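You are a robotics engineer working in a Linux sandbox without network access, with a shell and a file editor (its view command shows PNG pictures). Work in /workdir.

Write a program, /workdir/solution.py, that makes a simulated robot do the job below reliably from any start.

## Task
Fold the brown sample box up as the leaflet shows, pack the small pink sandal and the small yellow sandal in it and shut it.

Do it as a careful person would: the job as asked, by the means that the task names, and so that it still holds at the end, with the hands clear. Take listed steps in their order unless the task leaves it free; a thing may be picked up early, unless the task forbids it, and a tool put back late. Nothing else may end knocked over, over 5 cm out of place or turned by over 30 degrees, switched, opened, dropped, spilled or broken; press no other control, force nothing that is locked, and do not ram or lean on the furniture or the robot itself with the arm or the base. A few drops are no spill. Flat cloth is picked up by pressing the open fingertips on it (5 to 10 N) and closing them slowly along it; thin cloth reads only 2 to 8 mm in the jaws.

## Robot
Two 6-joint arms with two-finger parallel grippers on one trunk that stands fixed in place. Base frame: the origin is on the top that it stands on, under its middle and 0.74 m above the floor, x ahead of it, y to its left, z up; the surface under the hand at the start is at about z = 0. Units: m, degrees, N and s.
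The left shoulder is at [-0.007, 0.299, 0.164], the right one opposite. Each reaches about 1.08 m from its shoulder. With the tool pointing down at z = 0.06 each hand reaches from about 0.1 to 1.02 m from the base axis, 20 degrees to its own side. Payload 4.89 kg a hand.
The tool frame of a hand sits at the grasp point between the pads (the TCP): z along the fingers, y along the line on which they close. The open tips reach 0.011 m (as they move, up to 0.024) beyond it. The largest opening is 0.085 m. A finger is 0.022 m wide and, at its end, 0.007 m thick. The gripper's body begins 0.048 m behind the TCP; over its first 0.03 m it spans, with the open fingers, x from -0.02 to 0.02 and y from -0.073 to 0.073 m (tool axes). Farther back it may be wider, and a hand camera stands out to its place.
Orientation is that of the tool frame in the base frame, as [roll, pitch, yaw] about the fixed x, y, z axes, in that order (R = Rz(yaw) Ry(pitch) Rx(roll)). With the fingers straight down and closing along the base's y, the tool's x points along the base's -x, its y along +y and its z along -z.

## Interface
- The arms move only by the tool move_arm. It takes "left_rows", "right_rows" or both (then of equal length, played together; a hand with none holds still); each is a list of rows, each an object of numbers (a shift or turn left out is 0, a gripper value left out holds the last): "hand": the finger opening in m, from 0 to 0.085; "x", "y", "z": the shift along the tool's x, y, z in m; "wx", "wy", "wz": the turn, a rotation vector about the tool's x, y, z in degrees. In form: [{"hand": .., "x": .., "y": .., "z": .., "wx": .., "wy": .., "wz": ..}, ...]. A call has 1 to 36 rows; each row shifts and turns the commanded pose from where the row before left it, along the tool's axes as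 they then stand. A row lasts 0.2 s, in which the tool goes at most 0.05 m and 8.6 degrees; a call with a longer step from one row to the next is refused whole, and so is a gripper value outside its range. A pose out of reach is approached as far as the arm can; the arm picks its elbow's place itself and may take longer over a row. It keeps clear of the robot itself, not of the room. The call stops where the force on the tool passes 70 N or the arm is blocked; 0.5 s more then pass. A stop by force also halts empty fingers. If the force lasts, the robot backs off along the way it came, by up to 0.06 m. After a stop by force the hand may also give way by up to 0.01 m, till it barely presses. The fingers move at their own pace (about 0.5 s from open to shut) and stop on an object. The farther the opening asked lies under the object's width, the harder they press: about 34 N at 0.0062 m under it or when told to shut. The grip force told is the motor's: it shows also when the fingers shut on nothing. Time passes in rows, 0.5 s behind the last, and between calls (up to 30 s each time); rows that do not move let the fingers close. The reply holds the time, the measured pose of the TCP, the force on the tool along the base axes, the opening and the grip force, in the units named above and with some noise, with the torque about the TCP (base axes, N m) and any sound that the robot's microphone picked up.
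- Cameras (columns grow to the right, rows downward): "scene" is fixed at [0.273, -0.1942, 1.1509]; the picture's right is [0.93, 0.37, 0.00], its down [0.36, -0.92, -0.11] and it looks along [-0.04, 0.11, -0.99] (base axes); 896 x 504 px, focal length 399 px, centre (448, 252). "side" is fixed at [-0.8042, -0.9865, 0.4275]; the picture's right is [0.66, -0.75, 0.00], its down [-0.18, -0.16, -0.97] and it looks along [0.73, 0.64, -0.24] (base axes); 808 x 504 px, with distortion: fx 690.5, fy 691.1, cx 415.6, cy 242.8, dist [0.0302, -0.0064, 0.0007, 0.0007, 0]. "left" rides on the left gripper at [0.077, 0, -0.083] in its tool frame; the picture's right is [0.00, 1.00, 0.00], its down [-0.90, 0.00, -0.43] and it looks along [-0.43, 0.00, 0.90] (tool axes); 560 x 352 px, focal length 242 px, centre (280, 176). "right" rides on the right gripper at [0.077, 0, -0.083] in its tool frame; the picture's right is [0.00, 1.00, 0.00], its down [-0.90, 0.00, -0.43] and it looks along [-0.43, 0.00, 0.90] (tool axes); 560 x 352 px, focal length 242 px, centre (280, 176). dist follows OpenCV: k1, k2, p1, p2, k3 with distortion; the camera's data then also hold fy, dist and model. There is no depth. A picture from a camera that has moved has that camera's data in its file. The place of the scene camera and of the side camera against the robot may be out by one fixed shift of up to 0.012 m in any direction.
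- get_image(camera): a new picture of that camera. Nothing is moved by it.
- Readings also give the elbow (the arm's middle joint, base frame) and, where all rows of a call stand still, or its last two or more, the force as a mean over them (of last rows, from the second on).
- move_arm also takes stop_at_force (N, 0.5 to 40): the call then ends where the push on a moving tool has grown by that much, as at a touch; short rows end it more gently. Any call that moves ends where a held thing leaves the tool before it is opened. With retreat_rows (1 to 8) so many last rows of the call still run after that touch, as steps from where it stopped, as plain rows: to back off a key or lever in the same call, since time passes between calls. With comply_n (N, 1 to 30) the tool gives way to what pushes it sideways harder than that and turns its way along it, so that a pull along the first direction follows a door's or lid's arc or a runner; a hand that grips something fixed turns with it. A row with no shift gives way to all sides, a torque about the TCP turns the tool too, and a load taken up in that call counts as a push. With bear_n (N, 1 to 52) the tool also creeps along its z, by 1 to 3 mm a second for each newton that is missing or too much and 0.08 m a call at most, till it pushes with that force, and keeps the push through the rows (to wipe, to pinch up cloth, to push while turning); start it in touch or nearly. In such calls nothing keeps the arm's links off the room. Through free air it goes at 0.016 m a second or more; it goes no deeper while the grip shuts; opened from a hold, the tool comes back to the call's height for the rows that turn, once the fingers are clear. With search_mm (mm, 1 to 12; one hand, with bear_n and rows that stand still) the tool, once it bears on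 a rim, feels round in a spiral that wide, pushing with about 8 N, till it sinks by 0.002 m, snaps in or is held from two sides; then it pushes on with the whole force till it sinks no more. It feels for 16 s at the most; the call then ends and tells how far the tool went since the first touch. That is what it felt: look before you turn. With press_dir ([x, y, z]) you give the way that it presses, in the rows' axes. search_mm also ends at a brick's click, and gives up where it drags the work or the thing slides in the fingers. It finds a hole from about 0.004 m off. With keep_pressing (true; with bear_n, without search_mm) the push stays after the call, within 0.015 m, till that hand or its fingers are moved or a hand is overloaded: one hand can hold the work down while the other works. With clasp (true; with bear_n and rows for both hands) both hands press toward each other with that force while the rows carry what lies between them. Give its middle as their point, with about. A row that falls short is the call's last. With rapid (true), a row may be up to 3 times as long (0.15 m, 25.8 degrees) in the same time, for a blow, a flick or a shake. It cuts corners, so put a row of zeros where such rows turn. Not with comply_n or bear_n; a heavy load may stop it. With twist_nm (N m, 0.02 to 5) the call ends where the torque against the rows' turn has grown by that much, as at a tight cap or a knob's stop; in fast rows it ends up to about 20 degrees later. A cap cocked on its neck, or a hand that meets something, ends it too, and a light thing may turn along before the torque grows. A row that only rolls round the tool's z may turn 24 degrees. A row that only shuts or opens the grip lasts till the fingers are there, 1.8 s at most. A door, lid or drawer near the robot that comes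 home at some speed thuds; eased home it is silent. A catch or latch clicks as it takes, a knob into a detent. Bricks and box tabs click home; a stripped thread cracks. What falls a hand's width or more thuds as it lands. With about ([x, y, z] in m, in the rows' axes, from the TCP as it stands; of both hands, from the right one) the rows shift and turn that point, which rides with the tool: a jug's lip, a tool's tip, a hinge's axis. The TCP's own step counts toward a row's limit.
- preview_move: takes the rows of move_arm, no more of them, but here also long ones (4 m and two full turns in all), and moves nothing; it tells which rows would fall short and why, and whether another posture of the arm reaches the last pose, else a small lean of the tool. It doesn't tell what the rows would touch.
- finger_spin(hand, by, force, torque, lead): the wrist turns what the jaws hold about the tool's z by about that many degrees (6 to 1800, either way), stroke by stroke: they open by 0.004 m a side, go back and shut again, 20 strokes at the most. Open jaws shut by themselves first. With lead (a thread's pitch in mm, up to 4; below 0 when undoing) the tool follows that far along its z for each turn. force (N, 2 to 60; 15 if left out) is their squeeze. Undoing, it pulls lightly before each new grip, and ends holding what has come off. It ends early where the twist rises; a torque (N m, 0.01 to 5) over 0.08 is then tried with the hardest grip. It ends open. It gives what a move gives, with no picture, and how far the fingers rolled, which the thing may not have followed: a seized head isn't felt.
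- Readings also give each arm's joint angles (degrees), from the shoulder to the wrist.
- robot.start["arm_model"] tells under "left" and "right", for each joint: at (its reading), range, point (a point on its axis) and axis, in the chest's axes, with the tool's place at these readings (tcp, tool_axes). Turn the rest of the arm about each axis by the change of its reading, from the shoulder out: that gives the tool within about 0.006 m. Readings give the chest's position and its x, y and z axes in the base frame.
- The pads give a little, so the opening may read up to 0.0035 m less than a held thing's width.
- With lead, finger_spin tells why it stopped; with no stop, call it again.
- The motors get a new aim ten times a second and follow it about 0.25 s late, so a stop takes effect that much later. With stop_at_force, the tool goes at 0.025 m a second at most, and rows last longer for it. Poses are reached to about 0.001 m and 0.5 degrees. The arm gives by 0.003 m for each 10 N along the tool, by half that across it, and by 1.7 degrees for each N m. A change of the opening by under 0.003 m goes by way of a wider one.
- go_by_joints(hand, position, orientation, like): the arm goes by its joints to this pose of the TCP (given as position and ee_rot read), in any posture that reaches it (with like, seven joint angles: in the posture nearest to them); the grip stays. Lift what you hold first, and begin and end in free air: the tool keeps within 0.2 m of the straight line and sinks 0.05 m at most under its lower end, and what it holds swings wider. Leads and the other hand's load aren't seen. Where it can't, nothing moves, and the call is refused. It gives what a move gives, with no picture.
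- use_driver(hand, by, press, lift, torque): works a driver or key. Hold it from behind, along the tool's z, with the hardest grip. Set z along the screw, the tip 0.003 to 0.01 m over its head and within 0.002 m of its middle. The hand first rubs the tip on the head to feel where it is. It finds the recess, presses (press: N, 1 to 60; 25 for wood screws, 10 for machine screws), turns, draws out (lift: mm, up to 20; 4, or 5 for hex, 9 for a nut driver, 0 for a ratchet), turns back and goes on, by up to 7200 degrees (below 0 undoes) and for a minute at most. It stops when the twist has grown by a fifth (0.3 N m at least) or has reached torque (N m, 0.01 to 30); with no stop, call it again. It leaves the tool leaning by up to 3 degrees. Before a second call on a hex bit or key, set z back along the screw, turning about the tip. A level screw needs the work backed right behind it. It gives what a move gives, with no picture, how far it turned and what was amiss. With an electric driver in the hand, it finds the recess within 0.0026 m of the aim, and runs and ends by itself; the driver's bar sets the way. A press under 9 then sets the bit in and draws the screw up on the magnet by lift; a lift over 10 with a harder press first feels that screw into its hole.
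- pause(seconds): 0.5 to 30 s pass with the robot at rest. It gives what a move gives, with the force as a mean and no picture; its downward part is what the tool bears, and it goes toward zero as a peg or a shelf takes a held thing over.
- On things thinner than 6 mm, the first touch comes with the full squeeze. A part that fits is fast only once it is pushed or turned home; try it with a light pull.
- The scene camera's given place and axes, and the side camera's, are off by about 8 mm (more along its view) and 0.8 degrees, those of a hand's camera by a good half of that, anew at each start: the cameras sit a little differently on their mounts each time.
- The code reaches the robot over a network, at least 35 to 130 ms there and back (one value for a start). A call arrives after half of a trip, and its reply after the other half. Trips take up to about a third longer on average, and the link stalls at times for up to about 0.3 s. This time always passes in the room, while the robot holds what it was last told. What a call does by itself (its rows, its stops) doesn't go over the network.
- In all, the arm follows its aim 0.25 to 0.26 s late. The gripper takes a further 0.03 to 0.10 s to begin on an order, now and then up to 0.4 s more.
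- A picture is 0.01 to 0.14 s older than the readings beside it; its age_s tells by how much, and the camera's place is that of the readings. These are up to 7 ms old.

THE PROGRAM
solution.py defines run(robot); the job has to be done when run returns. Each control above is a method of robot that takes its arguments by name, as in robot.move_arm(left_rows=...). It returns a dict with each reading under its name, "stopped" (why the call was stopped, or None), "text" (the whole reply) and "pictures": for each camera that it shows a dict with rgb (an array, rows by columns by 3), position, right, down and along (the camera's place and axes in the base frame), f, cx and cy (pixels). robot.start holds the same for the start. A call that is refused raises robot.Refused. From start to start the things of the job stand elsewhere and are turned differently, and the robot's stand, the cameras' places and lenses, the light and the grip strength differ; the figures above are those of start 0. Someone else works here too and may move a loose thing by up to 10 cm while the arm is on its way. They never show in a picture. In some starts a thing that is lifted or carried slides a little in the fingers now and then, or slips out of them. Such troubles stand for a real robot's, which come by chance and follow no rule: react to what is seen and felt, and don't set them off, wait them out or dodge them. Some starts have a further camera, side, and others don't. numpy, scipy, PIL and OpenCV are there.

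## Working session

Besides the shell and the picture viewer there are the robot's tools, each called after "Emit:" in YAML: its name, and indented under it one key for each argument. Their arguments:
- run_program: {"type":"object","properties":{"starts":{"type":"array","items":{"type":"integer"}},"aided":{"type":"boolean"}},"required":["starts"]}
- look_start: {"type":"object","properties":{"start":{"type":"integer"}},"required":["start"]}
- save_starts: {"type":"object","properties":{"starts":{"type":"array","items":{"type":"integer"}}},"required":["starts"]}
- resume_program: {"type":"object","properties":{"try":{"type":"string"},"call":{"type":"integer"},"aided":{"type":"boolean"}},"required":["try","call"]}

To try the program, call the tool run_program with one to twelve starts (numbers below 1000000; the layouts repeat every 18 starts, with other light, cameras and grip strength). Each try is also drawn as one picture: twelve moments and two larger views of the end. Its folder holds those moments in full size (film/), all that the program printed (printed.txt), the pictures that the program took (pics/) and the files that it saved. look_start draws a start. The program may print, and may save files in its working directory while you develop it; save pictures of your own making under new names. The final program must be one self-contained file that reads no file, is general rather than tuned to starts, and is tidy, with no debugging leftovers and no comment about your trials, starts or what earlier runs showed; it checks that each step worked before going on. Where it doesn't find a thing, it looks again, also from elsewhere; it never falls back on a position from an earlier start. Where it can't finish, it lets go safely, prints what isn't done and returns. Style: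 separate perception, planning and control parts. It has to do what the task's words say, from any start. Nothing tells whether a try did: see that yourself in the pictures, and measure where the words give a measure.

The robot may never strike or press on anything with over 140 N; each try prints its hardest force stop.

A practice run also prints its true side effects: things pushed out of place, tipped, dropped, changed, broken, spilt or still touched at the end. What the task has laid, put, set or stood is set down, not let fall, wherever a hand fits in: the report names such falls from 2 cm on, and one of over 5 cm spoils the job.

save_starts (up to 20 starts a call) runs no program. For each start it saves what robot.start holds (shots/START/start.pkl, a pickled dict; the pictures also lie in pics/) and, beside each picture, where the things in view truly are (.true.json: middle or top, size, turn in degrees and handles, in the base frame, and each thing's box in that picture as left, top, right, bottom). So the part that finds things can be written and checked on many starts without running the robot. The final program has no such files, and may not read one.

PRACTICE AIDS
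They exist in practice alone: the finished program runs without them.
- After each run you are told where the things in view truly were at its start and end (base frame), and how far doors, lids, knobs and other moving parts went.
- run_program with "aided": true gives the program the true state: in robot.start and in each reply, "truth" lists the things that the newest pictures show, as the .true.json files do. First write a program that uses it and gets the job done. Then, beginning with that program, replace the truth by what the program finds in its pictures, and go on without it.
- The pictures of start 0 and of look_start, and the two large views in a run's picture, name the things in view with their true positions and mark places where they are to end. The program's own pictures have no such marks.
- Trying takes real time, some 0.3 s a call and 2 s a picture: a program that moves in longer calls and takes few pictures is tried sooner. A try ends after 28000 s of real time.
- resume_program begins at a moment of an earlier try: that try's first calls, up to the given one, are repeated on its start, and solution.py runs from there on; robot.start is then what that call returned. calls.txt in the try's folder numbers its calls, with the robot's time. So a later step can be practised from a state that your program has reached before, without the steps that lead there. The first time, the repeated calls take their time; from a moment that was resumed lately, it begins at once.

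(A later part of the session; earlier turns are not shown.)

Emit:
run_program:
  starts: [104,125,107,113,115,117,118,119,120,122,128,139]

```text
start 104: the program ran to its end; ended at 640 s after 381 calls; force stops 0; side effects: none; picture: runs/112_start104/film.png
truly, at the start (base frame, m): brown sample box middle [0.117, -0.242, 0.002], turned -162.0 degrees; small pink sandal middle [0.053, 0.178, 0.015], turned 76.0 degrees; brown sample box inside top [0.117, -0.243, 0.003], turned -162.0 degrees; small yellow sandal middle [0.184, 0.043, 0.015], turned -8.0 degrees; grey t-shirt middle [0.43, -0.019, 0.047]; blue t-shirt middle [0.125, -0.739, 0.047]; folded teal t-shirt middle [0.467, -0.724, 0.029], turned -89.0 degrees; box leaflet middle [0.638, -0.316, 0.133], turned -91.0 degrees; folded teal t-shirt middle [0.484, -0.719, 0.009], turned -91.0 degrees; jewel stud middle [0.438, 0.234, 0.022], turned 0.0 degrees; brown sample box left front ear middle [0.205, -0.094, 0.002], turned to -0.0 degrees (shut 90.0, open 0.0); brown sample box left side middle [0.241, -0.201, 0.002], turned to 0.0 degrees (shut 90.0, open 0.0); bent shank middle [0.257, 0.212, 0.035], turned 0.0 degrees; brown sample box lid flap middle [0.221, -0.557, 0.002], turned to 0.0 degrees (shut 90.0, open 0.0); tall silver strap middle [0.47, 0.302, 0.034], turned 0.0 degrees; brown sample box left back ear middle [0.276, -0.307, 0.002], turned to 0.0 degrees (shut 90.0, open 0.0)
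truly, at the end (base frame, m): brown sample box middle [0.194, -0.133, 0.002], turned -143.0 degrees; small pink sandal middle [0.168, -0.156, 0.018], turned -55.0 degrees; small yellow sandal middle [0.219, -0.113, 0.018], turned 127.0 degrees; brown sample box wall top middle [0.143, -0.067, 0.06], turned to 82.5 degrees (shut 90.0, open 0.0); brown sample box lid middle [0.198, -0.139, 0.059], turned to 92.7 degrees (shut 90.0, open 0.0); brown sample box back wall middle [0.246, -0.203, 0.031], turned to 87.9 degrees (shut 90.0, open 0.0); brown sample box front wall middle [0.141, -0.064, 0.031], turned to 89.6 degrees (shut 90.0, open 0.0); brown sample box inner wall middle [0.146, -0.07, 0.032], turned to 96.8 degrees (shut 90.0, open 0.0); brown sample box lid flap middle [0.148, -0.073, 0.033], turned to 87.2 degrees (shut 90.0, open 0.0); brown sample box left back ear middle [0.301, -0.157, 0.031], turned to 89.5 degrees (shut 90.0, open 0.0); brown sample box left front ear middle [0.201, -0.023, 0.031], turned to 89.6 degrees (shut 90.0, open 0.0); brown sample box left lid wing middle [0.273, -0.078, 0.036], turned to 90.0 degrees (shut 90.0, open 0.0); brown sample box right front ear middle [0.086, -0.11, 0.031], turned to 89.6 degrees (shut 90.0, open 0.0); brown sample box left side middle [0.275, -0.072, 0.031], turned to 90.1 degrees (shut 90.0, open 0.0); brown sample box right side middle [0.112, -0.195, 0.031], turned to 89.4 degrees (shut 90.0, open 0.0); grey t-shirt middle [0.43, -0.019, 0.047]
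truly, parts that move: brown sample box left front ear turns from 90 (shut) to 0 (open) degrees: -0 at the start, -78.8 to 160.7 on the way, 89.6 at the end; brown sample box left side turns from 90 (shut) to 0 (open) degrees: 0 at the start, 0 to 161.7 on the way, 90.1 at the end; brown sample box lid flap turns from 90 (shut) to 0 (open) degrees: 0 at the start, -0.2 to 124.5 on the way, 87.2 at the end; brown sample box left back ear turns from 90 (shut) to 0 (open) degrees: 0 at the start, -78.8 to 159.7 on the way, 89.5 at the end; brown sample box front wall turns from 90 (shut) to 0 (open) degrees: -0 at the start, -4.5 to 90.5 on the way, 89.6 at the end; brown sample box wall top turns from 90 (shut) to 0 (open) degrees: -0 at the start, -0.5 to 83.5 on the way, 82.5 at the end; brown sample box back wall turns from 90 (shut) to 0 (open) degrees: -0 at the start, -4.4 to 90.5 on the way, 87.9 at the end; brown sample box right side turns from 90 (shut) to 0 (open) degrees: 0 at the start, 0 to 162.4 on the way, 89.4 at the end
Trouble with the step 'raise the back wall': the yellow sandal isn't where it was
The box is folded, packed and shut.

start 125: the program ran to its end; ended at 729 s after 430 calls; force stops 1, the hardest at 70 N; side effects: none; picture: runs/112_start125/film.png
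truly, at the start (base frame, m): brown sample box middle [0.21, -0.27, 0.002], turned 178.0 degrees; small pink sandal middle [0.059, 0.162, 0.015], turned 145.0 degrees; brown sample box inside top [0.21, -0.272, 0.003], turned 178.0 degrees; small yellow sandal middle [0.156, 0.005, 0.015], turned 15.0 degrees; folded teal t-shirt middle [0.467, -0.724, 0.029], turned -89.0 degrees; brown sample box left lid wing middle [0.322, -0.504, 0.002], turned to 0.0 degrees (shut 90.0, open 0.0); folded teal t-shirt middle [0.484, -0.719, 0.009], turned -91.0 degrees; grey t-shirt middle [0.43, -0.019, 0.047]; brown sample box left back ear middle [0.337, -0.387, 0.002], turned to 0.0 degrees (shut 90.0, open 0.0); box leaflet middle [0.636, -0.298, 0.133], turned -93.0 degrees; brown sample box left front ear middle [0.345, -0.162, 0.002], turned to -0.0 degrees (shut 90.0, open 0.0); brown sample box lid middle [0.203, -0.496, 0.002], turned to 0.0 degrees (shut 90.0, open 0.0); brown sample box lid flap middle [0.199, -0.602, 0.002], turned to 0.0 degrees (shut 90.0, open 0.0); brown sample box inner wall middle [0.217, -0.09, 0.002], turned to -0.0 degrees (shut 90.0, open 0.0); brown sample box wall top middle [0.216, -0.122, 0.002], turned to -0.0 degrees (shut 90.0, open 0.0); brown sample box front wall middle [0.214, -0.155, 0.002], turned to -0.0 degrees (shut 90.0, open 0.0)
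truly, at the end (base frame, m): brown sample box middle [0.19, -0.129, 0.002], turned -143.0 degrees; small pink sandal middle [0.217, -0.109, 0.018], turned 126.0 degrees; brown sample box inside top [0.191, -0.131, 0.003], turned -143.0 degrees; small yellow sandal middle [0.166, -0.153, 0.018], turned 127.0 degrees; brown sample box wall top middle [0.14, -0.063, 0.06], turned to 81.2 degrees (shut 90.0, open 0.0); brown sample box lid middle [0.195, -0.135, 0.059], turned to 92.8 degrees (shut 90.0, open 0.0); brown sample box back wall middle [0.243, -0.199, 0.031], turned to 87.9 degrees (shut 90.0, open 0.0); brown sample box front wall middle [0.138, -0.06, 0.031], turned to 89.6 degrees (shut 90.0, open 0.0); brown sample box inner wall middle [0.142, -0.066, 0.032], turned to 98.0 degrees (shut 90.0, open 0.0); brown sample box lid flap middle [0.145, -0.07, 0.033], turned to 87.1 degrees (shut 90.0, open 0.0); brown sample box left back ear middle [0.298, -0.152, 0.031], turned to 89.5 degrees (shut 90.0, open 0.0); brown sample box left front ear middle [0.197, -0.019, 0.031], turned to 89.6 degrees (shut 90.0, open 0.0); brown sample box left lid wing middle [0.27, -0.074, 0.036], turned to 90.1 degrees (shut 90.0, open 0.0); brown sample box left side middle [0.271, -0.068, 0.031], turned to 89.9 degrees (shut 90.0, open 0.0); brown sample box right side middle [0.109, -0.191, 0.031], turned to 89.4 degrees (shut 90.0, open 0.0); grey t-shirt middle [0.43, -0.019, 0.047]
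truly, parts that move: brown sample box left lid wing turns from 90 (shut) to 0 (open) degrees: 0 at the start, 0 to 172 on the way, 90.1 at the end; brown sample box left back ear turns from 90 (shut) to 0 (open) degrees: 0 at the start, -78.7 to 160.3 on the way, 89.5 at the end; brown sample box left front ear turns from 90 (shut) to 0 (open) degrees: -0 at the start, -78.7 to 159.8 on the way, 89.6 at the end; brown sample box lid turns from 90 (shut) to 0 (open) degrees: 0 at the start, -0.3 to 92.8 on the way, 92.8 at the end; brown sample box lid flap turns from 90 (shut) to 0 (open) degrees: 0 at the start, -0.2 to 121.8 on the way, 87.1 at the end; brown sample box inner wall turns from 90 (shut) to 0 (open) degrees: -0 at the start, -0 to 126.4 on the way, 98 at the end; brown sample box wall top turns from 90 (shut) to 0 (open) degrees: -0 at the start, -0.6 to 81.3 on the way, 81.2 at the end; brown sample box front wall turns from 90 (shut) to 0 (open) degrees: -0 at the start, -4.6 to 90.5 on the way, 89.6 at the end
The box is folded, packed and shut.

start 107: the program ran to its end; ended at 640 s after 385 calls; force stops 0; side effects: none; picture: runs/112_start107/film.png
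truly, at the start (base frame, m): brown sample box middle [0.21, -0.27, 0.002], turned 178.0 degrees; small pink sandal middle [0.059, 0.162, 0.015], turned 145.0 degrees; brown sample box inside top [0.21, -0.272, 0.003], turned 178.0 degrees; small yellow sandal middle [0.156, 0.005, 0.015], turned 15.0 degrees; grey t-shirt middle [0.43, -0.019, 0.047]; brown sample box left lid wing middle [0.322, -0.504, 0.002], turned to 0.0 degrees (shut 90.0, open 0.0); brown sample box left back ear middle [0.337, -0.387, 0.002], turned to 0.0 degrees (shut 90.0, open 0.0); box leaflet middle [0.636, -0.298, 0.133], turned -93.0 degrees; brown sample box left front ear middle [0.345, -0.162, 0.002], turned to -0.0 degrees (shut 90.0, open 0.0); brown sample box left side middle [0.341, -0.275, 0.002], turned to 0.0 degrees (shut 90.0, open 0.0); brown sample box inner wall middle [0.217, -0.09, 0.002], turned to -0.0 degrees (shut 90.0, open 0.0); folded teal t-shirt middle [0.467, -0.724, 0.029], turned -89.0 degrees; brown sample box wall top middle [0.216, -0.122, 0.002], turned to -0.0 degrees (shut 90.0, open 0.0); brown sample box lid middle [0.203, -0.496, 0.002], turned to 0.0 degrees (shut 90.0, open 0.0); folded teal t-shirt middle [0.484, -0.719, 0.009], turned -91.0 degrees; brown sample box back wall middle [0.207, -0.386, 0.002], turned to -0.0 degrees (shut 90.0, open 0.0)
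truly, at the end (base frame, m): brown sample box middle [0.191, -0.13, 0.002], turned -143.0 degrees; small pink sandal middle [0.219, -0.11, 0.018], turned 125.0 degrees; brown sample box inside top [0.192, -0.131, 0.003], turned -143.0 degrees; small yellow sandal middle [0.164, -0.151, 0.018], turned 127.0 degrees; brown sample box wall top middle [0.141, -0.063, 0.06], turned to 81.3 degrees (shut 90.0, open 0.0); brown sample box lid middle [0.195, -0.135, 0.06], turned to 92.1 degrees (shut 90.0, open 0.0); brown sample box back wall middle [0.243, -0.2, 0.031], turned to 87.8 degrees (shut 90.0, open 0.0); brown sample box front wall middle [0.139, -0.06, 0.031], turned to 89.6 degrees (shut 90.0, open 0.0); brown sample box lid flap middle [0.146, -0.069, 0.035], turned to 87.7 degrees (shut 90.0, open 0.0); brown sample box inner wall middle [0.143, -0.066, 0.032], turned to 97.9 degrees (shut 90.0, open 0.0); brown sample box left back ear middle [0.298, -0.154, 0.03], turned to 89.5 degrees (shut 90.0, open 0.0); brown sample box left front ear middle [0.199, -0.02, 0.03], turned to 89.6 degrees (shut 90.0, open 0.0); brown sample box left lid wing middle [0.27, -0.075, 0.037], turned to 90.3 degrees (shut 90.0, open 0.0); brown sample box left side middle [0.272, -0.069, 0.031], turned to 90.4 degrees (shut 90.0, open 0.0); brown sample box right front ear middle [0.083, -0.106, 0.031], turned to 89.6 degrees (shut 90.0, open 0.0); brown sample box right lid wing middle [0.115, -0.19, 0.037], turned to 92.2 degrees (shut 90.0, open 0.0)
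truly, parts that move: brown sample box left lid wing turns from 90 (shut) to 0 (open) degrees: 0 at the start, 0 to 172 on the way, 90.3 at the end; brown sample box left back ear turns from 90 (shut) to 0 (open) degrees: 0 at the start, -78.9 to 159.9 on the way, 89.5 at the end; brown sample box left front ear turns from 90 (shut) to 0 (open) degrees: -0 at the start, -78.8 to 160.5 on the way, 89.6 at the end; brown sample box left side turns from 90 (shut) to 0 (open) degrees: 0 at the start, 0 to 161.8 on the way, 90.4 at the end; brown sample box inner wall turns from 90 (shut) to 0 (open) degrees: -0 at the start, -0 to 130.6 on the way, 97.9 at the end; brown sample box wall top turns from 90 (shut) to 0 (open) degrees: -0 at the start, -0.6 to 82.1 on the way, 81.3 at the end; brown sample box lid turns from 90 (shut) to 0 (open) degrees: 0 at the start, -0.3 to 92.1 on the way, 92.1 at the end; brown sample box back wall turns from 90 (shut) to 0 (open) degrees: -0 at the start, -4.5 to 90.5 on the way, 87.8 at the end
The box is folded, packed and shut.

start 113: the program ran to its end; ended at 670 s after 397 calls; force stops 0; side effects: none; picture: runs/112_start113/film.png
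truly, at the start (base frame, m): brown sample box middle [0.233, -0.234, 0.002], turned 167.0 degrees; small pink sandal middle [0.068, 0.202, 0.015], turned -75.0 degrees; brown sample box inside top [0.232, -0.236, 0.003], turned 167.0 degrees; small yellow sandal middle [0.203, 0.069, 0.015], turned -21.0 degrees; grey t-shirt middle [0.429, -0.019, 0.047]; brown sample box left lid wing middle [0.299, -0.485, 0.002], turned to 0.0 degrees (shut 90.0, open 0.0); box leaflet middle [0.607, -0.296, 0.133], turned -91.0 degrees; brown sample box left back ear middle [0.335, -0.373, 0.002], turned to 0.4 degrees (shut 90.0, open 0.0); folded teal t-shirt middle [0.467, -0.724, 0.029], turned -89.0 degrees; folded teal t-shirt middle [0.484, -0.719, 0.009], turned -91.0 degrees; brown sample box left front ear middle [0.385, -0.153, 0.002], turned to -0.0 degrees (shut 90.0, open 0.0); brown sample box left side middle [0.36, -0.263, 0.002], turned to 0.0 degrees (shut 90.0, open 0.0); jewel stud middle [0.438, 0.234, 0.022], turned 0.0 degrees; brown sample box lid middle [0.183, -0.455, 0.002], turned to -0.0 degrees (shut 90.0, open 0.0); brown sample box back wall middle [0.207, -0.347, 0.002], turned to 0.0 degrees (shut 90.0, open 0.0); brown sample box inner wall middle [0.272, -0.059, 0.004], turned to 0.7 degrees (shut 90.0, open 0.0)
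truly, at the end (base frame, m): brown sample box middle [0.192, -0.129, 0.002], turned -144.0 degrees; small pink sandal middle [0.167, -0.152, 0.018], turned 128.0 degrees; brown sample box inside top [0.193, -0.131, 0.003], turned -144.0 degrees; small yellow sandal middle [0.221, -0.111, 0.018], turned 126.0 degrees; brown sample box wall top middle [0.142, -0.062, 0.06], turned to 81.6 degrees (shut 90.0, open 0.0); brown sample box lid middle [0.196, -0.135, 0.059], turned to 92.5 degrees (shut 90.0, open 0.0); brown sample box front wall middle [0.14, -0.06, 0.031], turned to 89.6 degrees (shut 90.0, open 0.0); brown sample box back wall middle [0.244, -0.2, 0.031], turned to 87.8 degrees (shut 90.0, open 0.0); brown sample box inner wall middle [0.145, -0.065, 0.032], turned to 97.6 degrees (shut 90.0, open 0.0); brown sample box lid flap middle [0.147, -0.069, 0.034], turned to 87.3 degrees (shut 90.0, open 0.0); brown sample box left back ear middle [0.299, -0.154, 0.03], turned to 89.5 degrees (shut 90.0, open 0.0); brown sample box left front ear middle [0.2, -0.02, 0.03], turned to 89.6 degrees (shut 90.0, open 0.0); brown sample box left lid wing middle [0.272, -0.075, 0.036], turned to 89.9 degrees (shut 90.0, open 0.0); brown sample box right back ear middle [0.183, -0.239, 0.031], turned to 89.7 degrees (shut 90.0, open 0.0); brown sample box right front ear middle [0.084, -0.105, 0.031], turned to 89.6 degrees (shut 90.0, open 0.0); brown sample box left side middle [0.273, -0.069, 0.031], turned to 90.4 degrees (shut 90.0, open 0.0)
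truly, parts that move: brown sample box left lid wing turns from 90 (shut) to 0 (open) degrees: 0 at the start, 0 to 172 on the way, 89.9 at the end; brown sample box left back ear turns from 90 (shut) to 0 (open) degrees: 0.4 at the start, -78.9 to 159.7 on the way, 89.5 at the end; brown sample box left front ear turns from 90 (shut) to 0 (open) degrees: -0 at the start, -78.8 to 160.6 on the way, 89.6 at the end; brown sample box left side turns from 90 (shut) to 0 (open) degrees: 0 at the start, 0 to 161.9 on the way, 90.4 at the end; brown sample box lid turns from 90 (shut) to 0 (open) degrees: -0 at the start, -0.5 to 92.5 on the way, 92.5 at the end; brown sample box back wall turns from 90 (shut) to 0 (open) degrees: 0 at the start, -4 to 90.5 on the way, 87.8 at the end; brown sample box inner wall turns from 90 (shut) to 0 (open) degrees: 0.7 at the start, 0.1 to 128 on the way, 97.6 at the end; brown sample box front wall turns from 90 (shut) to 0 (open) degrees: 0.9 at the start, -5 to 90.5 on the way, 89.6 at the end
The box is folded, packed and shut.

start 115: the program ran to its end; ended at 670 s after 384 calls; force stops 0; side effects: none; picture: runs/112_start115/film.png
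truly, at the start (base frame, m): brown sample box middle [0.176, -0.203, 0.002], turned -170.0 degrees; small pink sandal middle [0.091, 0.222, 0.015], turned -2.0 degrees; brown sample box inside top [0.176, -0.204, 0.003], turned -170.0 degrees; small yellow sandal middle [0.113, 0.09, 0.015], turned -78.0 degrees; box leaflet middle [0.627, -0.3, 0.133], turned -92.0 degrees; jewel stud middle [0.438, 0.234, 0.022], turned 0.0 degrees; grey t-shirt middle [0.43, -0.019, 0.047]; low glitter strap middle [0.524, 0.302, 0.025], turned 0.0 degrees; tall silver strap middle [0.47, 0.302, 0.034], turned 0.0 degrees; padded heel pin middle [0.498, 0.386, 0.033], turned 0.0 degrees; brown sample box left lid wing middle [0.334, -0.408, 0.002], turned to 0.0 degrees (shut 90.0, open 0.0); right footbed middle [0.311, 0.294, 0.033], turned 0.0 degrees; brown sample box left back ear middle [0.324, -0.291, 0.002], turned to 0.0 degrees (shut 90.0, open 0.0); bent shank middle [0.258, 0.212, 0.035], turned 0.0 degrees; folded teal t-shirt middle [0.467, -0.724, 0.029], turned -89.0 degrees; folded teal t-shirt middle [0.484, -0.719, 0.009], turned -91.0 degrees
truly, at the end (base frame, m): brown sample box middle [0.19, -0.131, 0.002], turned -143.0 degrees; small pink sandal middle [0.163, -0.153, 0.018], turned 130.0 degrees; brown sample box inside top [0.191, -0.133, 0.003], turned -143.0 degrees; small yellow sandal middle [0.215, -0.11, 0.018], turned 128.0 degrees; brown sample box wall top middle [0.139, -0.065, 0.06], turned to 80.5 degrees (shut 90.0, open 0.0); brown sample box lid middle [0.194, -0.137, 0.059], turned to 92.3 degrees (shut 90.0, open 0.0); brown sample box front wall middle [0.137, -0.062, 0.031], turned to 89.6 degrees (shut 90.0, open 0.0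); brown sample box inner wall middle [0.142, -0.068, 0.032], turned to 98.7 degrees (shut 90.0, open 0.0); brown sample box lid flap middle [0.144, -0.072, 0.035], turned to 87.5 degrees (shut 90.0, open 0.0); brown sample box back wall middle [0.244, -0.201, 0.031], turned to 87.8 degrees (shut 90.0, open 0.0); brown sample box left front ear middle [0.197, -0.021, 0.031], turned to 89.6 degrees (shut 90.0, open 0.0); brown sample box left back ear middle [0.298, -0.154, 0.031], turned to 89.5 degrees (shut 90.0, open 0.0); brown sample box left lid wing middle [0.27, -0.075, 0.037], turned to 89.3 degrees (shut 90.0, open 0.0); brown sample box left side middle [0.271, -0.07, 0.031], turned to 89.7 degrees (shut 90.0, open 0.0); brown sample box right lid wing middle [0.116, -0.193, 0.037], turned to 92.3 degrees (shut 90.0, open 0.0); brown sample box right side middle [0.109, -0.193, 0.031], turned to 89.3 degrees (shut 90.0, open 0.0)
truly, parts that move: brown sample box left lid wing turns from 90 (shut) to 0 (open) degrees: 0 at the start, 0 to 172 on the way, 89.3 at the end; brown sample box left back ear turns from 90 (shut) to 0 (open) degrees: 0 at the start, -78.7 to 160.1 on the way, 89.5 at the end; brown sample box front wall turns from 90 (shut) to 0 (open) degrees: -0 at the start, -2.5 to 90.5 on the way, 89.6 at the end; brown sample box back wall turns from 90 (shut) to 0 (open) degrees: -0 at the start, -3.5 to 90.5 on the way, 87.8 at the end; brown sample box left side turns from 90 (shut) to 0 (open) degrees: 0 at the start, 0 to 161.4 on the way, 89.7 at the end; brown sample box right side turns from 90 (shut) to 0 (open) degrees: 0 at the start, 0 to 162 on the way, 89.3 at the end; brown sample box wall top turns from 90 (shut) to 0 (open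) degrees: -0 at the start, -0.5 to 81.7 on the way, 80.5 at the end; brown sample box left front ear turns from 90 (shut) to 0 (open) degrees: -0 at the start, -78.7 to 161 on the way, 89.6 at the end
The box is folded, packed and shut.

start 117: the program ran to its end; ended at 648 s after 381 calls; force stops 0; side effects: none; picture: runs/112_start117/film.png
truly, at the start (base frame, m): brown sample box middle [0.098, -0.214, 0.002], turned -147.0 degrees; small pink sandal middle [0.143, 0.131, 0.015], turned 178.0 degrees; brown sample box inside top [0.099, -0.215, 0.003], turned -147.0 degrees; small yellow sandal middle [0.21, 0.025, 0.015], turned -12.0 degrees; grey t-shirt middle [0.43, -0.019, 0.047]; box leaflet middle [0.61, -0.319, 0.133], turned -93.0 degrees; jewel stud middle [0.438, 0.234, 0.022], turned 0.0 degrees; brown sample box lid flap middle [0.28, -0.492, 0.002], turned to 0.0 degrees (shut 90.0, open 0.0); brown sample box left lid wing middle [0.324, -0.341, 0.002], turned to 0.0 degrees (shut 90.0, open 0.0); folded teal t-shirt middle [0.467, -0.724, 0.029], turned -89.0 degrees; folded teal t-shirt middle [0.484, -0.719, 0.009], turned -91.0 degrees; brown sample box left side middle [0.208, -0.142, 0.002], turned to 0.0 degrees (shut 90.0, open 0.0); brown sample box left back ear middle [0.269, -0.237, 0.002], turned to 0.0 degrees (shut 90.0, open 0.0); bent shank middle [0.257, 0.212, 0.035], turned 0.0 degrees; tall silver strap middle [0.47, 0.302, 0.034], turned 0.0 degrees; brown sample box lid middle [0.222, -0.403, 0.002], turned to 0.0 degrees (shut 90.0, open 0.0)
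truly, at the end (base frame, m): brown sample box middle [0.191, -0.132, 0.002], turned -143.0 degrees; small pink sandal middle [0.166, -0.152, 0.018], turned 126.0 degrees; brown sample box inside top [0.192, -0.133, 0.003], turned -143.0 degrees; small yellow sandal middle [0.222, -0.118, 0.018], turned -51.0 degrees; brown sample box wall top middle [0.14, -0.066, 0.06], turned to 85.4 degrees (shut 90.0, open 0.0); brown sample box lid middle [0.195, -0.138, 0.057], turned to 93.9 degrees (shut 90.0, open 0.0); brown sample box back wall middle [0.243, -0.202, 0.031], turned to 87.9 degrees (shut 90.0, open 0.0); brown sample box front wall middle [0.138, -0.063, 0.031], turned to 89.5 degrees (shut 90.0, open 0.0); brown sample box inner wall middle [0.142, -0.069, 0.032], turned to 93.8 degrees (shut 90.0, open 0.0); brown sample box left back ear middle [0.298, -0.155, 0.031], turned to 89.5 degrees (shut 90.0, open 0.0); brown sample box lid flap middle [0.145, -0.072, 0.03], turned to 86.0 degrees (shut 90.0, open 0.0); brown sample box left front ear middle [0.198, -0.022, 0.031], turned to 89.6 degrees (shut 90.0, open 0.0); brown sample box left lid wing middle [0.27, -0.077, 0.034], turned to 89.7 degrees (shut 90.0, open 0.0); brown sample box left side middle [0.271, -0.071, 0.031], turned to 89.8 degrees (shut 90.0, open 0.0); brown sample box right lid wing middle [0.117, -0.193, 0.034], turned to 92.4 degrees (shut 90.0, open 0.0); brown sample box right side middle [0.109, -0.194, 0.031], turned to 89.6 degrees (shut 90.0, open 0.0)
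truly, parts that move: brown sample box lid flap turns from 90 (shut) to 0 (open) degrees: 0 at the start, -0.2 to 124.6 on the way, 86 at the end; brown sample box left lid wing turns from 90 (shut) to 0 (open) degrees: 0 at the start, 0 to 172 on the way, 89.7 at the end; brown sample box left side turns from 90 (shut) to 0 (open) degrees: 0 at the start, 0 to 162.1 on the way, 89.8 at the end; brown sample box left back ear turns from 90 (shut) to 0 (open) degrees: 0 at the start, -78.8 to 160.3 on the way, 89.5 at the end; brown sample box lid turns from 90 (shut) to 0 (open) degrees: 0 at the start, -1.2 to 93.9 on the way, 93.9 at the end; brown sample box front wall turns from 90 (shut) to 0 (open) degrees: -0 at the start, -3.5 to 90.5 on the way, 89.5 at the end; brown sample box back wall turns from 90 (shut) to 0 (open) degrees: -0 at the start, -3 to 90.5 on the way, 87.9 at the end; brown sample box wall top turns from 90 (shut) to 0 (open) degrees: -0 at the start, -0.6 to 85.5 on the way, 85.4 at the end
The box is folded, packed and shut.

start 118: the program ran to its end; ended at 594 s after 298 calls; force stops 2, the hardest at 75 N; side effects: none; picture: runs/112_start118/film.png
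truly, at the start (base frame, m): brown sample box middle [0.09, -0.188, 0.002], turned -179.0 degrees; small pink sandal middle [0.02, 0.171, 0.015], turned -126.0 degrees; brown sample box inside top [0.09, -0.19, 0.003], turned -179.0 degrees; small yellow sandal middle [0.133, 0.05, 0.015], turned 0.0 degrees; grey t-shirt middle [0.43, -0.019, 0.047]; box leaflet middle [0.645, -0.289, 0.133], turned -91.0 degrees; brown sample box left lid wing middle [0.213, -0.416, 0.002], turned to 0.0 degrees (shut 90.0, open 0.0); brown sample box left front ear middle [0.218, -0.073, 0.002], turned to -0.0 degrees (shut 90.0, open 0.0); folded teal t-shirt middle [0.467, -0.724, 0.029], turned -89.0 degrees; brown sample box left back ear middle [0.222, -0.298, 0.002], turned to 0.0 degrees (shut 90.0, open 0.0); brown sample box left side middle [0.22, -0.186, 0.002], turned to 0.0 degrees (shut 90.0, open 0.0); folded teal t-shirt middle [0.484, -0.719, 0.009], turned -91.0 degrees; jewel stud middle [0.438, 0.234, 0.022], turned 0.0 degrees; bent shank middle [0.257, 0.212, 0.035], turned 0.0 degrees; brown sample box lid flap middle [0.095, -0.52, 0.002], turned to 0.0 degrees (shut 90.0, open 0.0); brown sample box lid middle [0.094, -0.414, 0.002], turned to 0.0 degrees (shut 90.0, open 0.0)
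truly, at the end (base frame, m): brown sample box middle [0.164, -0.129, 0.002], turned 177.0 degrees; small pink sandal middle [0.02, 0.171, 0.015], turned -126.0 degrees; brown sample box inside top [0.164, -0.131, 0.003], turned 177.0 degrees; small yellow sandal middle [0.118, 0.132, 0.015], turned -178.0 degrees; brown sample box inner wall middle [0.172, -0.006, 0.077], turned to 50.2 degrees (shut 90.0, open 0.0); brown sample box wall top middle [0.172, -0.001, 0.047], turned to 5.8 degrees (shut 90.0, open 0.0); brown sample box right front ear middle [0.092, -0.041, 0.035], turned to 88.0 degrees (shut 90.0, open 0.0); brown sample box front wall middle [0.171, -0.023, 0.023], turned to 47.1 degrees (shut 90.0, open 0.0); brown sample box left back ear middle [0.237, -0.215, 0.035], turned to 93.0 degrees (shut 90.0, open 0.0); brown sample box left side middle [0.271, -0.135, 0.03], turned to 79.7 degrees (shut 90.0, open 0.0); brown sample box left front ear middle [0.248, -0.044, 0.035], turned to 77.7 degrees (shut 90.0, open 0.0); brown sample box right back ear middle [0.082, -0.206, 0.035], turned to 92.5 degrees (shut 90.0, open 0.0); brown sample box right side middle [0.058, -0.123, 0.03], turned to 79.6 degrees (shut 90.0, open 0.0); brown sample box back wall middle [0.158, -0.245, 0.002], turned to 0.2 degrees (shut 90.0, open 0.0); brown sample box lid middle [0.151, -0.355, 0.002], turned to -0.2 degrees (shut 90.0, open 0.0); brown sample box left lid wing middle [0.271, -0.366, 0.002], turned to 0.5 degrees (shut 90.0, open 0.0)
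truly, parts that move: brown sample box left lid wing turns from 90 (shut) to 0 (open) degrees: 0 at the start, 0 to 0.6 on the way, 0.5 at the end; brown sample box left front ear turns from 90 (shut) to 0 (open) degrees: -0 at the start, -78.8 to 124.4 on the way, 77.7 at the end; brown sample box left back ear turns from 90 (shut) to 0 (open) degrees: 0 at the start, -78.8 to 159.9 on the way, 93 at the end; brown sample box left side turns from 90 (shut) to 0 (open) degrees: 0 at the start, 0 to 161.7 on the way, 79.7 at the end; brown sample box lid flap turns from 90 (shut) to 0 (open) degrees: 0 at the start, -0.2 to 0.5 on the way, -0 at the end; brown sample box lid turns from 90 (shut) to 0 (open) degrees: 0 at the start, -0.3 to 2.8 on the way, -0.2 at the end; brown sample box front wall turns from 90 (shut) to 0 (open) degrees: -0 at the start, -3.8 to 98.8 on the way, 47.1 at the end; brown sample box wall top turns from 90 (shut) to 0 (open) degrees: -0 at the start, -0.6 to 16.2 on the way, 5.8 at the end
Trouble with the step 'fold the left side up': the right hand was stopped (fell short)
Trouble with the step 'turn an ear in': the left hand was stopped (stopped in row 34 (right hand): the force on the tool passed its limit at 70 N (the readings are from after the stop); the commanded pose is now the measured one)
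Trouble with the step 'roll the front wall in': the left hand was stopped (stopped in row 7 (left hand): the force on the tool passed its limit at 75 N (the readings are from after the stop); the commanded pose is now the measured one)
Trouble with the step 'roll the front wall in': the front wall isn't between the jaws
Trouble with the step 'roll the front wall in': the front wall isn't between the jaws
Trouble with the step 'roll the front wall in': the front wall isn't between the jaws
Trouble with the step 'roll the front wall in': the front wall isn't between the jaws
Not done: roll the front wall in, and the steps after it.

start 119: the program ran to its end; ended at 668 s after 395 calls; force stops 0; side effects: none; picture: runs/112_start119/film.png
truly, at the start (base frame, m): brown sample box middle [0.179, -0.223, 0.002], turned -166.0 degrees; small pink sandal middle [0.042, 0.202, 0.015], turned -178.0 degrees; brown sample box inside top [0.18, -0.225, 0.003], turned -166.0 degrees; small yellow sandal middle [0.196, 0.082, 0.015], turned 2.0 degrees; box leaflet middle [0.596, -0.331, 0.133], turned -88.0 degrees; grey t-shirt middle [0.43, -0.019, 0.047]; brown sample box left lid wing middle [0.35, -0.418, 0.002], turned to 0.0 degrees (shut 90.0, open 0.0); folded teal t-shirt middle [0.467, -0.724, 0.029], turned -89.0 degrees; folded teal t-shirt middle [0.484, -0.719, 0.009], turned -91.0 degrees; brown sample box lid flap middle [0.258, -0.546, 0.002], turned to 0.0 degrees (shut 90.0, open 0.0); brown sample box left back ear middle [0.333, -0.302, 0.002], turned to 0.0 degrees (shut 90.0, open 0.0); brown sample box lid middle [0.233, -0.443, 0.002], turned to 0.0 degrees (shut 90.0, open 0.0); jewel stud middle [0.438, 0.234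, 0.022], turned 0.0 degrees; low glitter strap middle [0.524, 0.302, 0.025], turned 0.0 degrees; tall silver strap middle [0.47, 0.302, 0.034], turned 0.0 degrees; brown sample box back wall middle [0.207, -0.336, 0.002], turned to -0.0 degrees (shut 90.0, open 0.0)
truly, at the end (base frame, m): brown sample box middle [0.189, -0.131, 0.002], turned -143.0 degrees; brown sample box inside top [0.19, -0.132, 0.003], turned -143.0 degrees; small yellow sandal middle [0.163, -0.151, 0.018], turned 126.0 degrees; brown sample box wall top middle [0.139, -0.064, 0.06], turned to 81.4 degrees (shut 90.0, open 0.0); brown sample box lid middle [0.193, -0.137, 0.056], turned to 94.3 degrees (shut 90.0, open 0.0); brown sample box back wall middle [0.241, -0.201, 0.031], turned to 88.0 degrees (shut 90.0, open 0.0); brown sample box front wall middle [0.137, -0.061, 0.031], turned to 89.6 degrees (shut 90.0, open 0.0); brown sample box inner wall middle [0.142, -0.067, 0.032], turned to 97.8 degrees (shut 90.0, open 0.0); brown sample box left back ear middle [0.297, -0.155, 0.03], turned to 89.5 degrees (shut 90.0, open 0.0); brown sample box lid flap middle [0.144, -0.071, 0.028], turned to 85.5 degrees (shut 90.0, open 0.0); brown sample box left front ear middle [0.197, -0.021, 0.03], turned to 89.6 degrees (shut 90.0, open 0.0); brown sample box left lid wing middle [0.269, -0.077, 0.033], turned to 90.7 degrees (shut 90.0, open 0.0); brown sample box left side middle [0.271, -0.07, 0.031], turned to 90.1 degrees (shut 90.0, open 0.0); brown sample box right lid wing middle [0.115, -0.192, 0.033], turned to 91.9 degrees (shut 90.0, open 0.0); brown sample box right side middle [0.108, -0.192, 0.031], turned to 89.7 degrees (shut 90.0, open 0.0); grey t-shirt middle [0.43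, -0.019, 0.047]
truly, parts that move: brown sample box left lid wing turns from 90 (shut) to 0 (open) degrees: 0 at the start, 0 to 172 on the way, 90.7 at the end; brown sample box lid flap turns from 90 (shut) to 0 (open) degrees: 0 at the start, -0.2 to 125.9 on the way, 85.5 at the end; brown sample box left back ear turns from 90 (shut) to 0 (open) degrees: 0 at the start, -78.9 to 160 on the way, 89.5 at the end; brown sample box lid turns from 90 (shut) to 0 (open) degrees: 0 at the start, -1.1 to 94.3 on the way, 94.3 at the end; brown sample box back wall turns from 90 (shut) to 0 (open) degrees: -0 at the start, -4.5 to 90.5 on the way, 88 at the end; brown sample box front wall turns from 90 (shut) to 0 (open) degrees: -0 at the start, -5 to 90.5 on the way, 89.6 at the end; brown sample box left side turns from 90 (shut) to 0 (open) degrees: 0 at the start, 0 to 161.9 on the way, 90.1 at the end; brown sample box wall top turns from 90 (shut) to 0 (open) degrees: -0 at the start, -0.6 to 82 on the way, 81.4 at the end
Trouble with the step 'fold the left side up': the jaws missed the yellow sandal or lost it
The box is folded, packed and shut.

start 120: the program ran to its end; ended at 627 s after 381 calls; force stops 0; side effects: none; picture: runs/112_start120/film.png
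truly, at the start (base frame, m): brown sample box middle [0.148, -0.155, 0.002], turned -176.0 degrees; small pink sandal middle [0.216, 0.194, 0.015], turned 172.0 degrees; brown sample box inside top [0.149, -0.157, 0.003], turned -176.0 degrees; small yellow sandal middle [0.211, 0.113, 0.015], turned 2.0 degrees; box leaflet middle [0.638, -0.274, 0.133], turned -90.0 degrees; grey t-shirt middle [0.43, 0.031, 0.047]; folded teal t-shirt middle [0.467, -0.674, 0.029], turned -89.0 degrees; jewel stud middle [0.438, 0.284, 0.022], turned 0.0 degrees; folded teal t-shirt middle [0.484, -0.669, 0.009], turned -91.0 degrees; low glitter strap middle [0.524, 0.352, 0.025], turned 0.0 degrees; tall silver strap middle [0.47, 0.352, 0.034], turned 0.0 degrees; brown sample box left lid wing middle [0.285, -0.375, 0.002], turned to 0.0 degrees (shut 90.0, open 0.0); padded heel pin middle [0.498, 0.436, 0.033], turned 0.0 degrees; bent shank middle [0.257, 0.262, 0.035], turned 0.0 degrees; right footbed middle [0.311, 0.344, 0.033], turned 0.0 degrees; brown sample box left front ear middle [0.27, -0.033, 0.002], turned to -0.0 degrees (shut 90.0, open 0.0)
truly, at the end (base frame, m): brown sample box middle [0.191, -0.134, 0.002], turned -146.0 degrees; small pink sandal middle [0.214, -0.113, 0.018], turned 122.0 degrees; brown sample box inside top [0.192, -0.135, 0.003], turned -146.0 degrees; small yellow sandal middle [0.161, -0.155, 0.018], turned 124.0 degrees; brown sample box wall top middle [0.144, -0.065, 0.06], turned to 80.8 degrees (shut 90.0, open 0.0); brown sample box lid middle [0.195, -0.14, 0.058], turned to 93.1 degrees (shut 90.0, open 0.0); brown sample box back wall middle [0.24, -0.206, 0.031], turned to 87.9 degrees (shut 90.0, open 0.0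); brown sample box front wall middle [0.142, -0.062, 0.031], turned to 89.6 degrees (shut 90.0, open 0.0); brown sample box inner wall middle [0.146, -0.068, 0.032], turned to 98.4 degrees (shut 90.0, open 0.0); brown sample box lid flap middle [0.149, -0.071, 0.032], turned to 86.7 degrees (shut 90.0, open 0.0); brown sample box left back ear middle [0.297, -0.162, 0.03], turned to 89.5 degrees (shut 90.0, open 0.0); brown sample box left front ear middle [0.204, -0.024, 0.03], turned to 89.6 degrees (shut 90.0, open 0.0); brown sample box left lid wing middle [0.273, -0.083, 0.035], turned to 90.8 degrees (shut 90.0, open 0.0); brown sample box right back ear middle [0.178, -0.243, 0.031], turned to 89.8 degrees (shut 90.0, open 0.0); brown sample box right front ear middle [0.084, -0.105, 0.031], turned to 89.6 degrees (shut 90.0, open 0.0); brown sample box left side middle [0.275, -0.077, 0.031], turned to 90.1 degrees (shut 90.0, open 0.0)
truly, parts that move: brown sample box left lid wing turns from 90 (shut) to 0 (open) degrees: 0 at the start, 0 to 172 on the way, 90.8 at the end; brown sample box left front ear turns from 90 (shut) to 0 (open) degrees: -0 at the start, -78.9 to 158.7 on the way, 89.6 at the end; brown sample box left side turns from 90 (shut) to 0 (open) degrees: 0 at the start, 0 to 161.7 on the way, 90.1 at the end; brown sample box front wall turns from 90 (shut) to 0 (open) degrees: -0 at the start, -6.1 to 90.5 on the way, 89.6 at the end; brown sample box back wall turns from 90 (shut) to 0 (open) degrees: -0 at the start, -4.9 to 90.5 on the way, 87.9 at the end; brown sample box wall top turns from 90 (shut) to 0 (open) degrees: -0 at the start, -0.6 to 80.9 on the way, 80.8 at the end; brown sample box right side turns from 90 (shut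) to 0 (open) degrees: 0 at the start, 0 to 162 on the way, 88.8 at the end; brown sample box left back ear turns from 90 (shut) to 0 (open) degrees: 0 at the start, -78.9 to 159.8 on the way, 89.5 at the end
The box is folded, packed and shut.

start 122: the program ran to its end; ended at 834 s after 460 calls; force stops 1, the hardest at 72 N; side effects: none; picture: runs/112_start122/film.png
truly, at the start (base frame, m): brown sample box middle [0.117, -0.242, 0.002], turned -162.0 degrees; small pink sandal middle [0.053, 0.178, 0.015], turned 76.0 degrees; brown sample box inside top [0.117, -0.243, 0.003], turned -162.0 degrees; small yellow sandal middle [0.184, 0.043, 0.015], turned -8.0 degrees; grey t-shirt middle [0.43, -0.019, 0.047]; folded teal t-shirt middle [0.467, -0.724, 0.029], turned -89.0 degrees; folded teal t-shirt middle [0.484, -0.719, 0.009], turned -91.0 degrees; box leaflet middle [0.638, -0.316, 0.133], turned -91.0 degrees; jewel stud middle [0.438, 0.234, 0.022], turned 0.0 degrees; brown sample box left front ear middle [0.205, -0.094, 0.002], turned to -0.0 degrees (shut 90.0, open 0.0); brown sample box left side middle [0.241, -0.201, 0.002], turned to 0.0 degrees (shut 90.0, open 0.0); brown sample box lid flap middle [0.221, -0.557, 0.002], turned to 0.0 degrees (shut 90.0, open 0.0); brown sample box left lid wing middle [0.303, -0.422, 0.002], turned to 0.0 degrees (shut 90.0, open 0.0); bent shank middle [0.258, 0.212, 0.035], turned 0.0 degrees; brown sample box left back ear middle [0.276, -0.308, 0.002], turned to 0.0 degrees (shut 90.0, open 0.0); tall silver strap middle [0.47, 0.302, 0.034], turned 0.0 degrees
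truly, at the end (base frame, m): brown sample box middle [0.188, -0.13, 0.002], turned -144.0 degrees; brown sample box inside top [0.189, -0.131, 0.003], turned -144.0 degrees; small yellow sandal middle [0.211, -0.108, 0.018], turned 124.0 degrees; brown sample box wall top middle [0.139, -0.062, 0.06], turned to 84.0 degrees (shut 90.0, open 0.0); brown sample box lid middle [0.192, -0.135, 0.056], turned to 94.4 degrees (shut 90.0, open 0.0); brown sample box back wall middle [0.24, -0.2, 0.031], turned to 88.0 degrees (shut 90.0, open 0.0); brown sample box front wall middle [0.137, -0.059, 0.031], turned to 89.5 degrees (shut 90.0, open 0.0); brown sample box inner wall middle [0.141, -0.065, 0.032], turned to 95.2 degrees (shut 90.0, open 0.0); brown sample box left back ear middle [0.296, -0.155, 0.031], turned to 89.5 degrees (shut 90.0, open 0.0); brown sample box lid flap middle [0.144, -0.069, 0.028], turned to 85.5 degrees (shut 90.0, open 0.0); brown sample box left front ear middle [0.197, -0.02, 0.031], turned to 89.6 degrees (shut 90.0, open 0.0); brown sample box left lid wing middle [0.269, -0.076, 0.033], turned to 90.0 degrees (shut 90.0, open 0.0); brown sample box left side middle [0.27, -0.07, 0.031], turned to 89.9 degrees (shut 90.0, open 0.0); brown sample box right front ear middle [0.081, -0.105, 0.031], turned to 89.6 degrees (shut 90.0, open 0.0); brown sample box right lid wing middle [0.113, -0.19, 0.033], turned to 92.8 degrees (shut 90.0, open 0.0); brown sample box right side middle [0.106, -0.189, 0.031], turned to 89.7 degrees (shut 90.0, open 0.0)
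truly, parts that move: brown sample box left front ear turns from 90 (shut) to 0 (open) degrees: -0 at the start, -78.8 to 160.7 on the way, 89.6 at the end; brown sample box left side turns from 90 (shut) to 0 (open) degrees: 0 at the start, 0 to 161.6 on the way, 89.9 at the end; brown sample box lid flap turns from 90 (shut) to 0 (open) degrees: 0 at the start, -0.1 to 123.6 on the way, 85.5 at the end; brown sample box left lid wing turns from 90 (shut) to 0 (open) degrees: 0 at the start, 0 to 172 on the way, 90 at the end; brown sample box left back ear turns from 90 (shut) to 0 (open) degrees: 0 at the start, -78.8 to 159.7 on the way, 89.5 at the end; brown sample box front wall turns from 90 (shut) to 0 (open) degrees: -0 at the start, -3.8 to 90.5 on the way, 89.5 at the end; brown sample box wall top turns from 90 (shut) to 0 (open) degrees: -0 at the start, -0.6 to 97.3 on the way, 84 at the end; brown sample box inner wall turns from 90 (shut) to 0 (open) degrees: -0 at the start, -0 to 110.7 on the way, 95.2 at the end
Trouble with the step 'roll the front wall in': the left hand was stopped (stopped in row 9 (left hand): the force on the tool passed its limit at 72 N (the readings are from after the stop); the commanded pose is now the measured one)
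The box is folded, packed and shut.

start 128: the program ran to its end; ended at 677 s after 407 calls; force stops 0; side effects: none; picture: runs/112_start128/film.png
truly, at the start (base frame, m): brown sample box middle [0.231, -0.219, 0.002], turned -142.0 degrees; small pink sandal middle [0.132, 0.197, 0.015], turned 99.0 degrees; brown sample box inside top [0.232, -0.221, 0.003], turned -142.0 degrees; small yellow sandal middle [0.154, 0.043, 0.015], turned -4.0 degrees; grey t-shirt middle [0.43, -0.019, 0.047]; folded teal t-shirt middle [0.467, -0.724, 0.029], turned -89.0 degrees; folded teal t-shirt middle [0.484, -0.719, 0.009], turned -91.0 degrees; brown sample box lid flap middle [0.434, -0.482, 0.002], turned to 0.0 degrees (shut 90.0, open 0.0); box leaflet middle [0.614, -0.329, 0.133], turned -86.0 degrees; jewel stud middle [0.438, 0.234, 0.022], turned 0.0 degrees; brown sample box lid middle [0.37, -0.398, 0.002], turned to 0.0 degrees (shut 90.0, open 0.0); brown sample box left side middle [0.334, -0.139, 0.002], turned to 0.0 degrees (shut 90.0, open 0.0); brown sample box right lid wing middle [0.277, -0.474, 0.002], turned to 0.0 degrees (shut 90.0, open 0.0); brown sample box left front ear middle [0.265, -0.05, 0.002], turned to -0.0 degrees (shut 90.0, open 0.0); tall silver strap middle [0.47, 0.302, 0.034], turned 0.0 degrees; brown sample box left lid wing middle [0.466, -0.328, 0.002], turned to 0.0 degrees (shut 90.0, open 0.0)
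truly, at the end (base frame, m): brown sample box middle [0.191, -0.131, 0.002], turned -143.0 degrees; small pink sandal middle [0.163, -0.153, 0.018], turned -55.0 degrees; brown sample box inside top [0.192, -0.132, 0.003], turned -143.0 degrees; small yellow sandal middle [0.217, -0.112, 0.018], turned 127.0 degrees; brown sample box wall top middle [0.14, -0.064, 0.06], turned to 80.6 degrees (shut 90.0, open 0.0); brown sample box lid middle [0.195, -0.136, 0.058], turned to 93.3 degrees (shut 90.0, open 0.0); brown sample box back wall middle [0.243, -0.201, 0.031], turned to 87.9 degrees (shut 90.0, open 0.0); brown sample box front wall middle [0.138, -0.061, 0.031], turned to 89.6 degrees (shut 90.0, open 0.0); brown sample box inner wall middle [0.143, -0.067, 0.032], turned to 98.6 degrees (shut 90.0, open 0.0); brown sample box left back ear middle [0.298, -0.154, 0.031], turned to 89.5 degrees (shut 90.0, open 0.0); brown sample box lid flap middle [0.145, -0.071, 0.032], turned to 86.6 degrees (shut 90.0, open 0.0); brown sample box left front ear middle [0.198, -0.021, 0.031], turned to 89.6 degrees (shut 90.0, open 0.0); brown sample box left lid wing middle [0.27, -0.076, 0.035], turned to 90.1 degrees (shut 90.0, open 0.0); brown sample box right back ear middle [0.183, -0.241, 0.031], turned to 89.8 degrees (shut 90.0, open 0.0); brown sample box left side middle [0.272, -0.07, 0.031], turned to 89.8 degrees (shut 90.0, open 0.0); brown sample box right front ear middle [0.083, -0.108, 0.031], turned to 89.6 degrees (shut 90.0, open 0.0)
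truly, parts that move: brown sample box lid flap turns from 90 (shut) to 0 (open) degrees: 0 at the start, -0.1 to 122.8 on the way, 86.6 at the end; brown sample box lid turns from 90 (shut) to 0 (open) degrees: 0 at the start, -0.6 to 93.3 on the way, 93.3 at the end; brown sample box left side turns from 90 (shut) to 0 (open) degrees: 0 at the start, 0 to 162 on the way, 89.8 at the end; brown sample box right lid wing turns from 90 (shut) to 0 (open) degrees: 0 at the start, 0 to 172 on the way, 91.9 at the end; brown sample box left front ear turns from 90 (shut) to 0 (open) degrees: -0 at the start, -78.8 to 160.3 on the way, 89.6 at the end; brown sample box left lid wing turns from 90 (shut) to 0 (open) degrees: 0 at the start, 0 to 172 on the way, 90.1 at the end; brown sample box front wall turns from 90 (shut) to 0 (open) degrees: -0 at the start, -3.6 to 90.5 on the way, 89.6 at the end; brown sample box wall top turns from 90 (shut) to 0 (open) degrees: -0 at the start, -0.6 to 81.4 on the way, 80.6 at the end
The box is folded, packed and shut.

start 139: the program ran to its end; ended at 858 s after 495 calls; force stops 0; side effects: none; picture: runs/112_start139/film.png
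truly, at the start (base frame, m): brown sample box middle [0.231, -0.195, 0.002], turned -179.0 degrees; small pink sandal middle [0.104, 0.17, 0.015], turned -73.0 degrees; brown sample box inside top [0.231, -0.197, 0.004], turned -179.0 degrees; small yellow sandal middle [0.133, 0.05, 0.015], turned 0.0 degrees; box leaflet middle [0.627, -0.297, 0.133], turned -85.0 degrees; grey t-shirt middle [0.43, -0.019, 0.048]; brown sample box left lid wing middle [0.354, -0.424, 0.002], turned to -0.0 degrees (shut 90.0, open 0.0); jewel stud middle [0.438, 0.234, 0.022], turned 0.0 degrees; brown sample box left back ear middle [0.363, -0.306, 0.002], turned to 0.2 degrees (shut 90.0, open 0.0); low glitter strap middle [0.524, 0.302, 0.025], turned 0.0 degrees; brown sample box left front ear middle [0.36, -0.081, 0.003], turned to 0.4 degrees (shut 90.0, open 0.0); tall silver strap middle [0.47, 0.302, 0.034], turned 0.0 degrees; folded teal t-shirt middle [0.467, -0.724, 0.029], turned -89.0 degrees; folded teal t-shirt middle [0.484, -0.719, 0.009], turned -91.0 degrees; brown sample box left side middle [0.362, -0.194, 0.002], turned to 0.0 degrees (shut 90.0, open 0.0); brown sample box lid middle [0.234, -0.422, 0.002], turned to 0.1 degrees (shut 90.0, open 0.0)
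truly, at the end (base frame, m): brown sample box middle [0.191, -0.128, 0.002], turned -143.0 degrees; small pink sandal middle [0.166, -0.15, 0.018], turned 128.0 degrees; brown sample box inside top [0.192, -0.129, 0.003], turned -143.0 degrees; small yellow sandal middle [0.217, -0.104, 0.018], turned 127.0 degrees; brown sample box wall top middle [0.141, -0.061, 0.06], turned to 84.4 degrees (shut 90.0, open 0.0); brown sample box lid middle [0.195, -0.133, 0.057], turned to 93.8 degrees (shut 90.0, open 0.0); brown sample box back wall middle [0.243, -0.198, 0.031], turned to 87.9 degrees (shut 90.0, open 0.0); brown sample box front wall middle [0.139, -0.058, 0.031], turned to 89.5 degrees (shut 90.0, open 0.0); brown sample box inner wall middle [0.143, -0.064, 0.032], turned to 94.9 degrees (shut 90.0, open 0.0); brown sample box lid flap middle [0.146, -0.067, 0.03], turned to 86.0 degrees (shut 90.0, open 0.0); brown sample box left back ear middle [0.298, -0.151, 0.03], turned to 89.5 degrees (shut 90.0, open 0.0); brown sample box left front ear middle [0.199, -0.018, 0.03], turned to 89.6 degrees (shut 90.0, open 0.0); brown sample box left lid wing middle [0.271, -0.073, 0.034], turned to 89.9 degrees (shut 90.0, open 0.0); brown sample box right back ear middle [0.183, -0.238, 0.031], turned to 89.7 degrees (shut 90.0, open 0.0); brown sample box right front ear middle [0.083, -0.104, 0.031], turned to 89.6 degrees (shut 90.0, open 0.0); brown sample box left side middle [0.272, -0.067, 0.031], turned to 90.1 degrees (shut 90.0, open 0.0)
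truly, parts that move: brown sample box left lid wing turns from 90 (shut) to 0 (open) degrees: -0 at the start, -0 to 172 on the way, 89.9 at the end; brown sample box left back ear turns from 90 (shut) to 0 (open) degrees: 0.2 at the start, -78.8 to 160.2 on the way, 89.5 at the end; brown sample box left front ear turns from 90 (shut) to 0 (open) degrees: 0.4 at the start, -78.9 to 162.9 on the way, 89.6 at the end; brown sample box left side turns from 90 (shut) to 0 (open) degrees: 0 at the start, 0 to 161.5 on the way, 90.1 at the end; brown sample box lid turns from 90 (shut) to 0 (open) degrees: 0.1 at the start, -0.2 to 93.8 on the way, 93.8 at the end; brown sample box front wall turns from 90 (shut) to 0 (open) degrees: 0.3 at the start, -6.3 to 90.5 on the way, 89.5 at the end; brown sample box wall top turns from 90 (shut) to 0 (open) degrees: 0.1 at the start, -0.6 to 85.6 on the way, 84.4 at the end; brown sample box back wall turns from 90 (shut) to 0 (open) degrees: 0.2 at the start, -8.4 to 90.5 on the way, 87.9 at the end
Trouble with the step 'pull the blank clear': the jaws missed the yellow sandal or lost it
Trouble with the step 'turn an ear in': the yellow sandal isn't where it was
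The box is folded, packed and shut.
```

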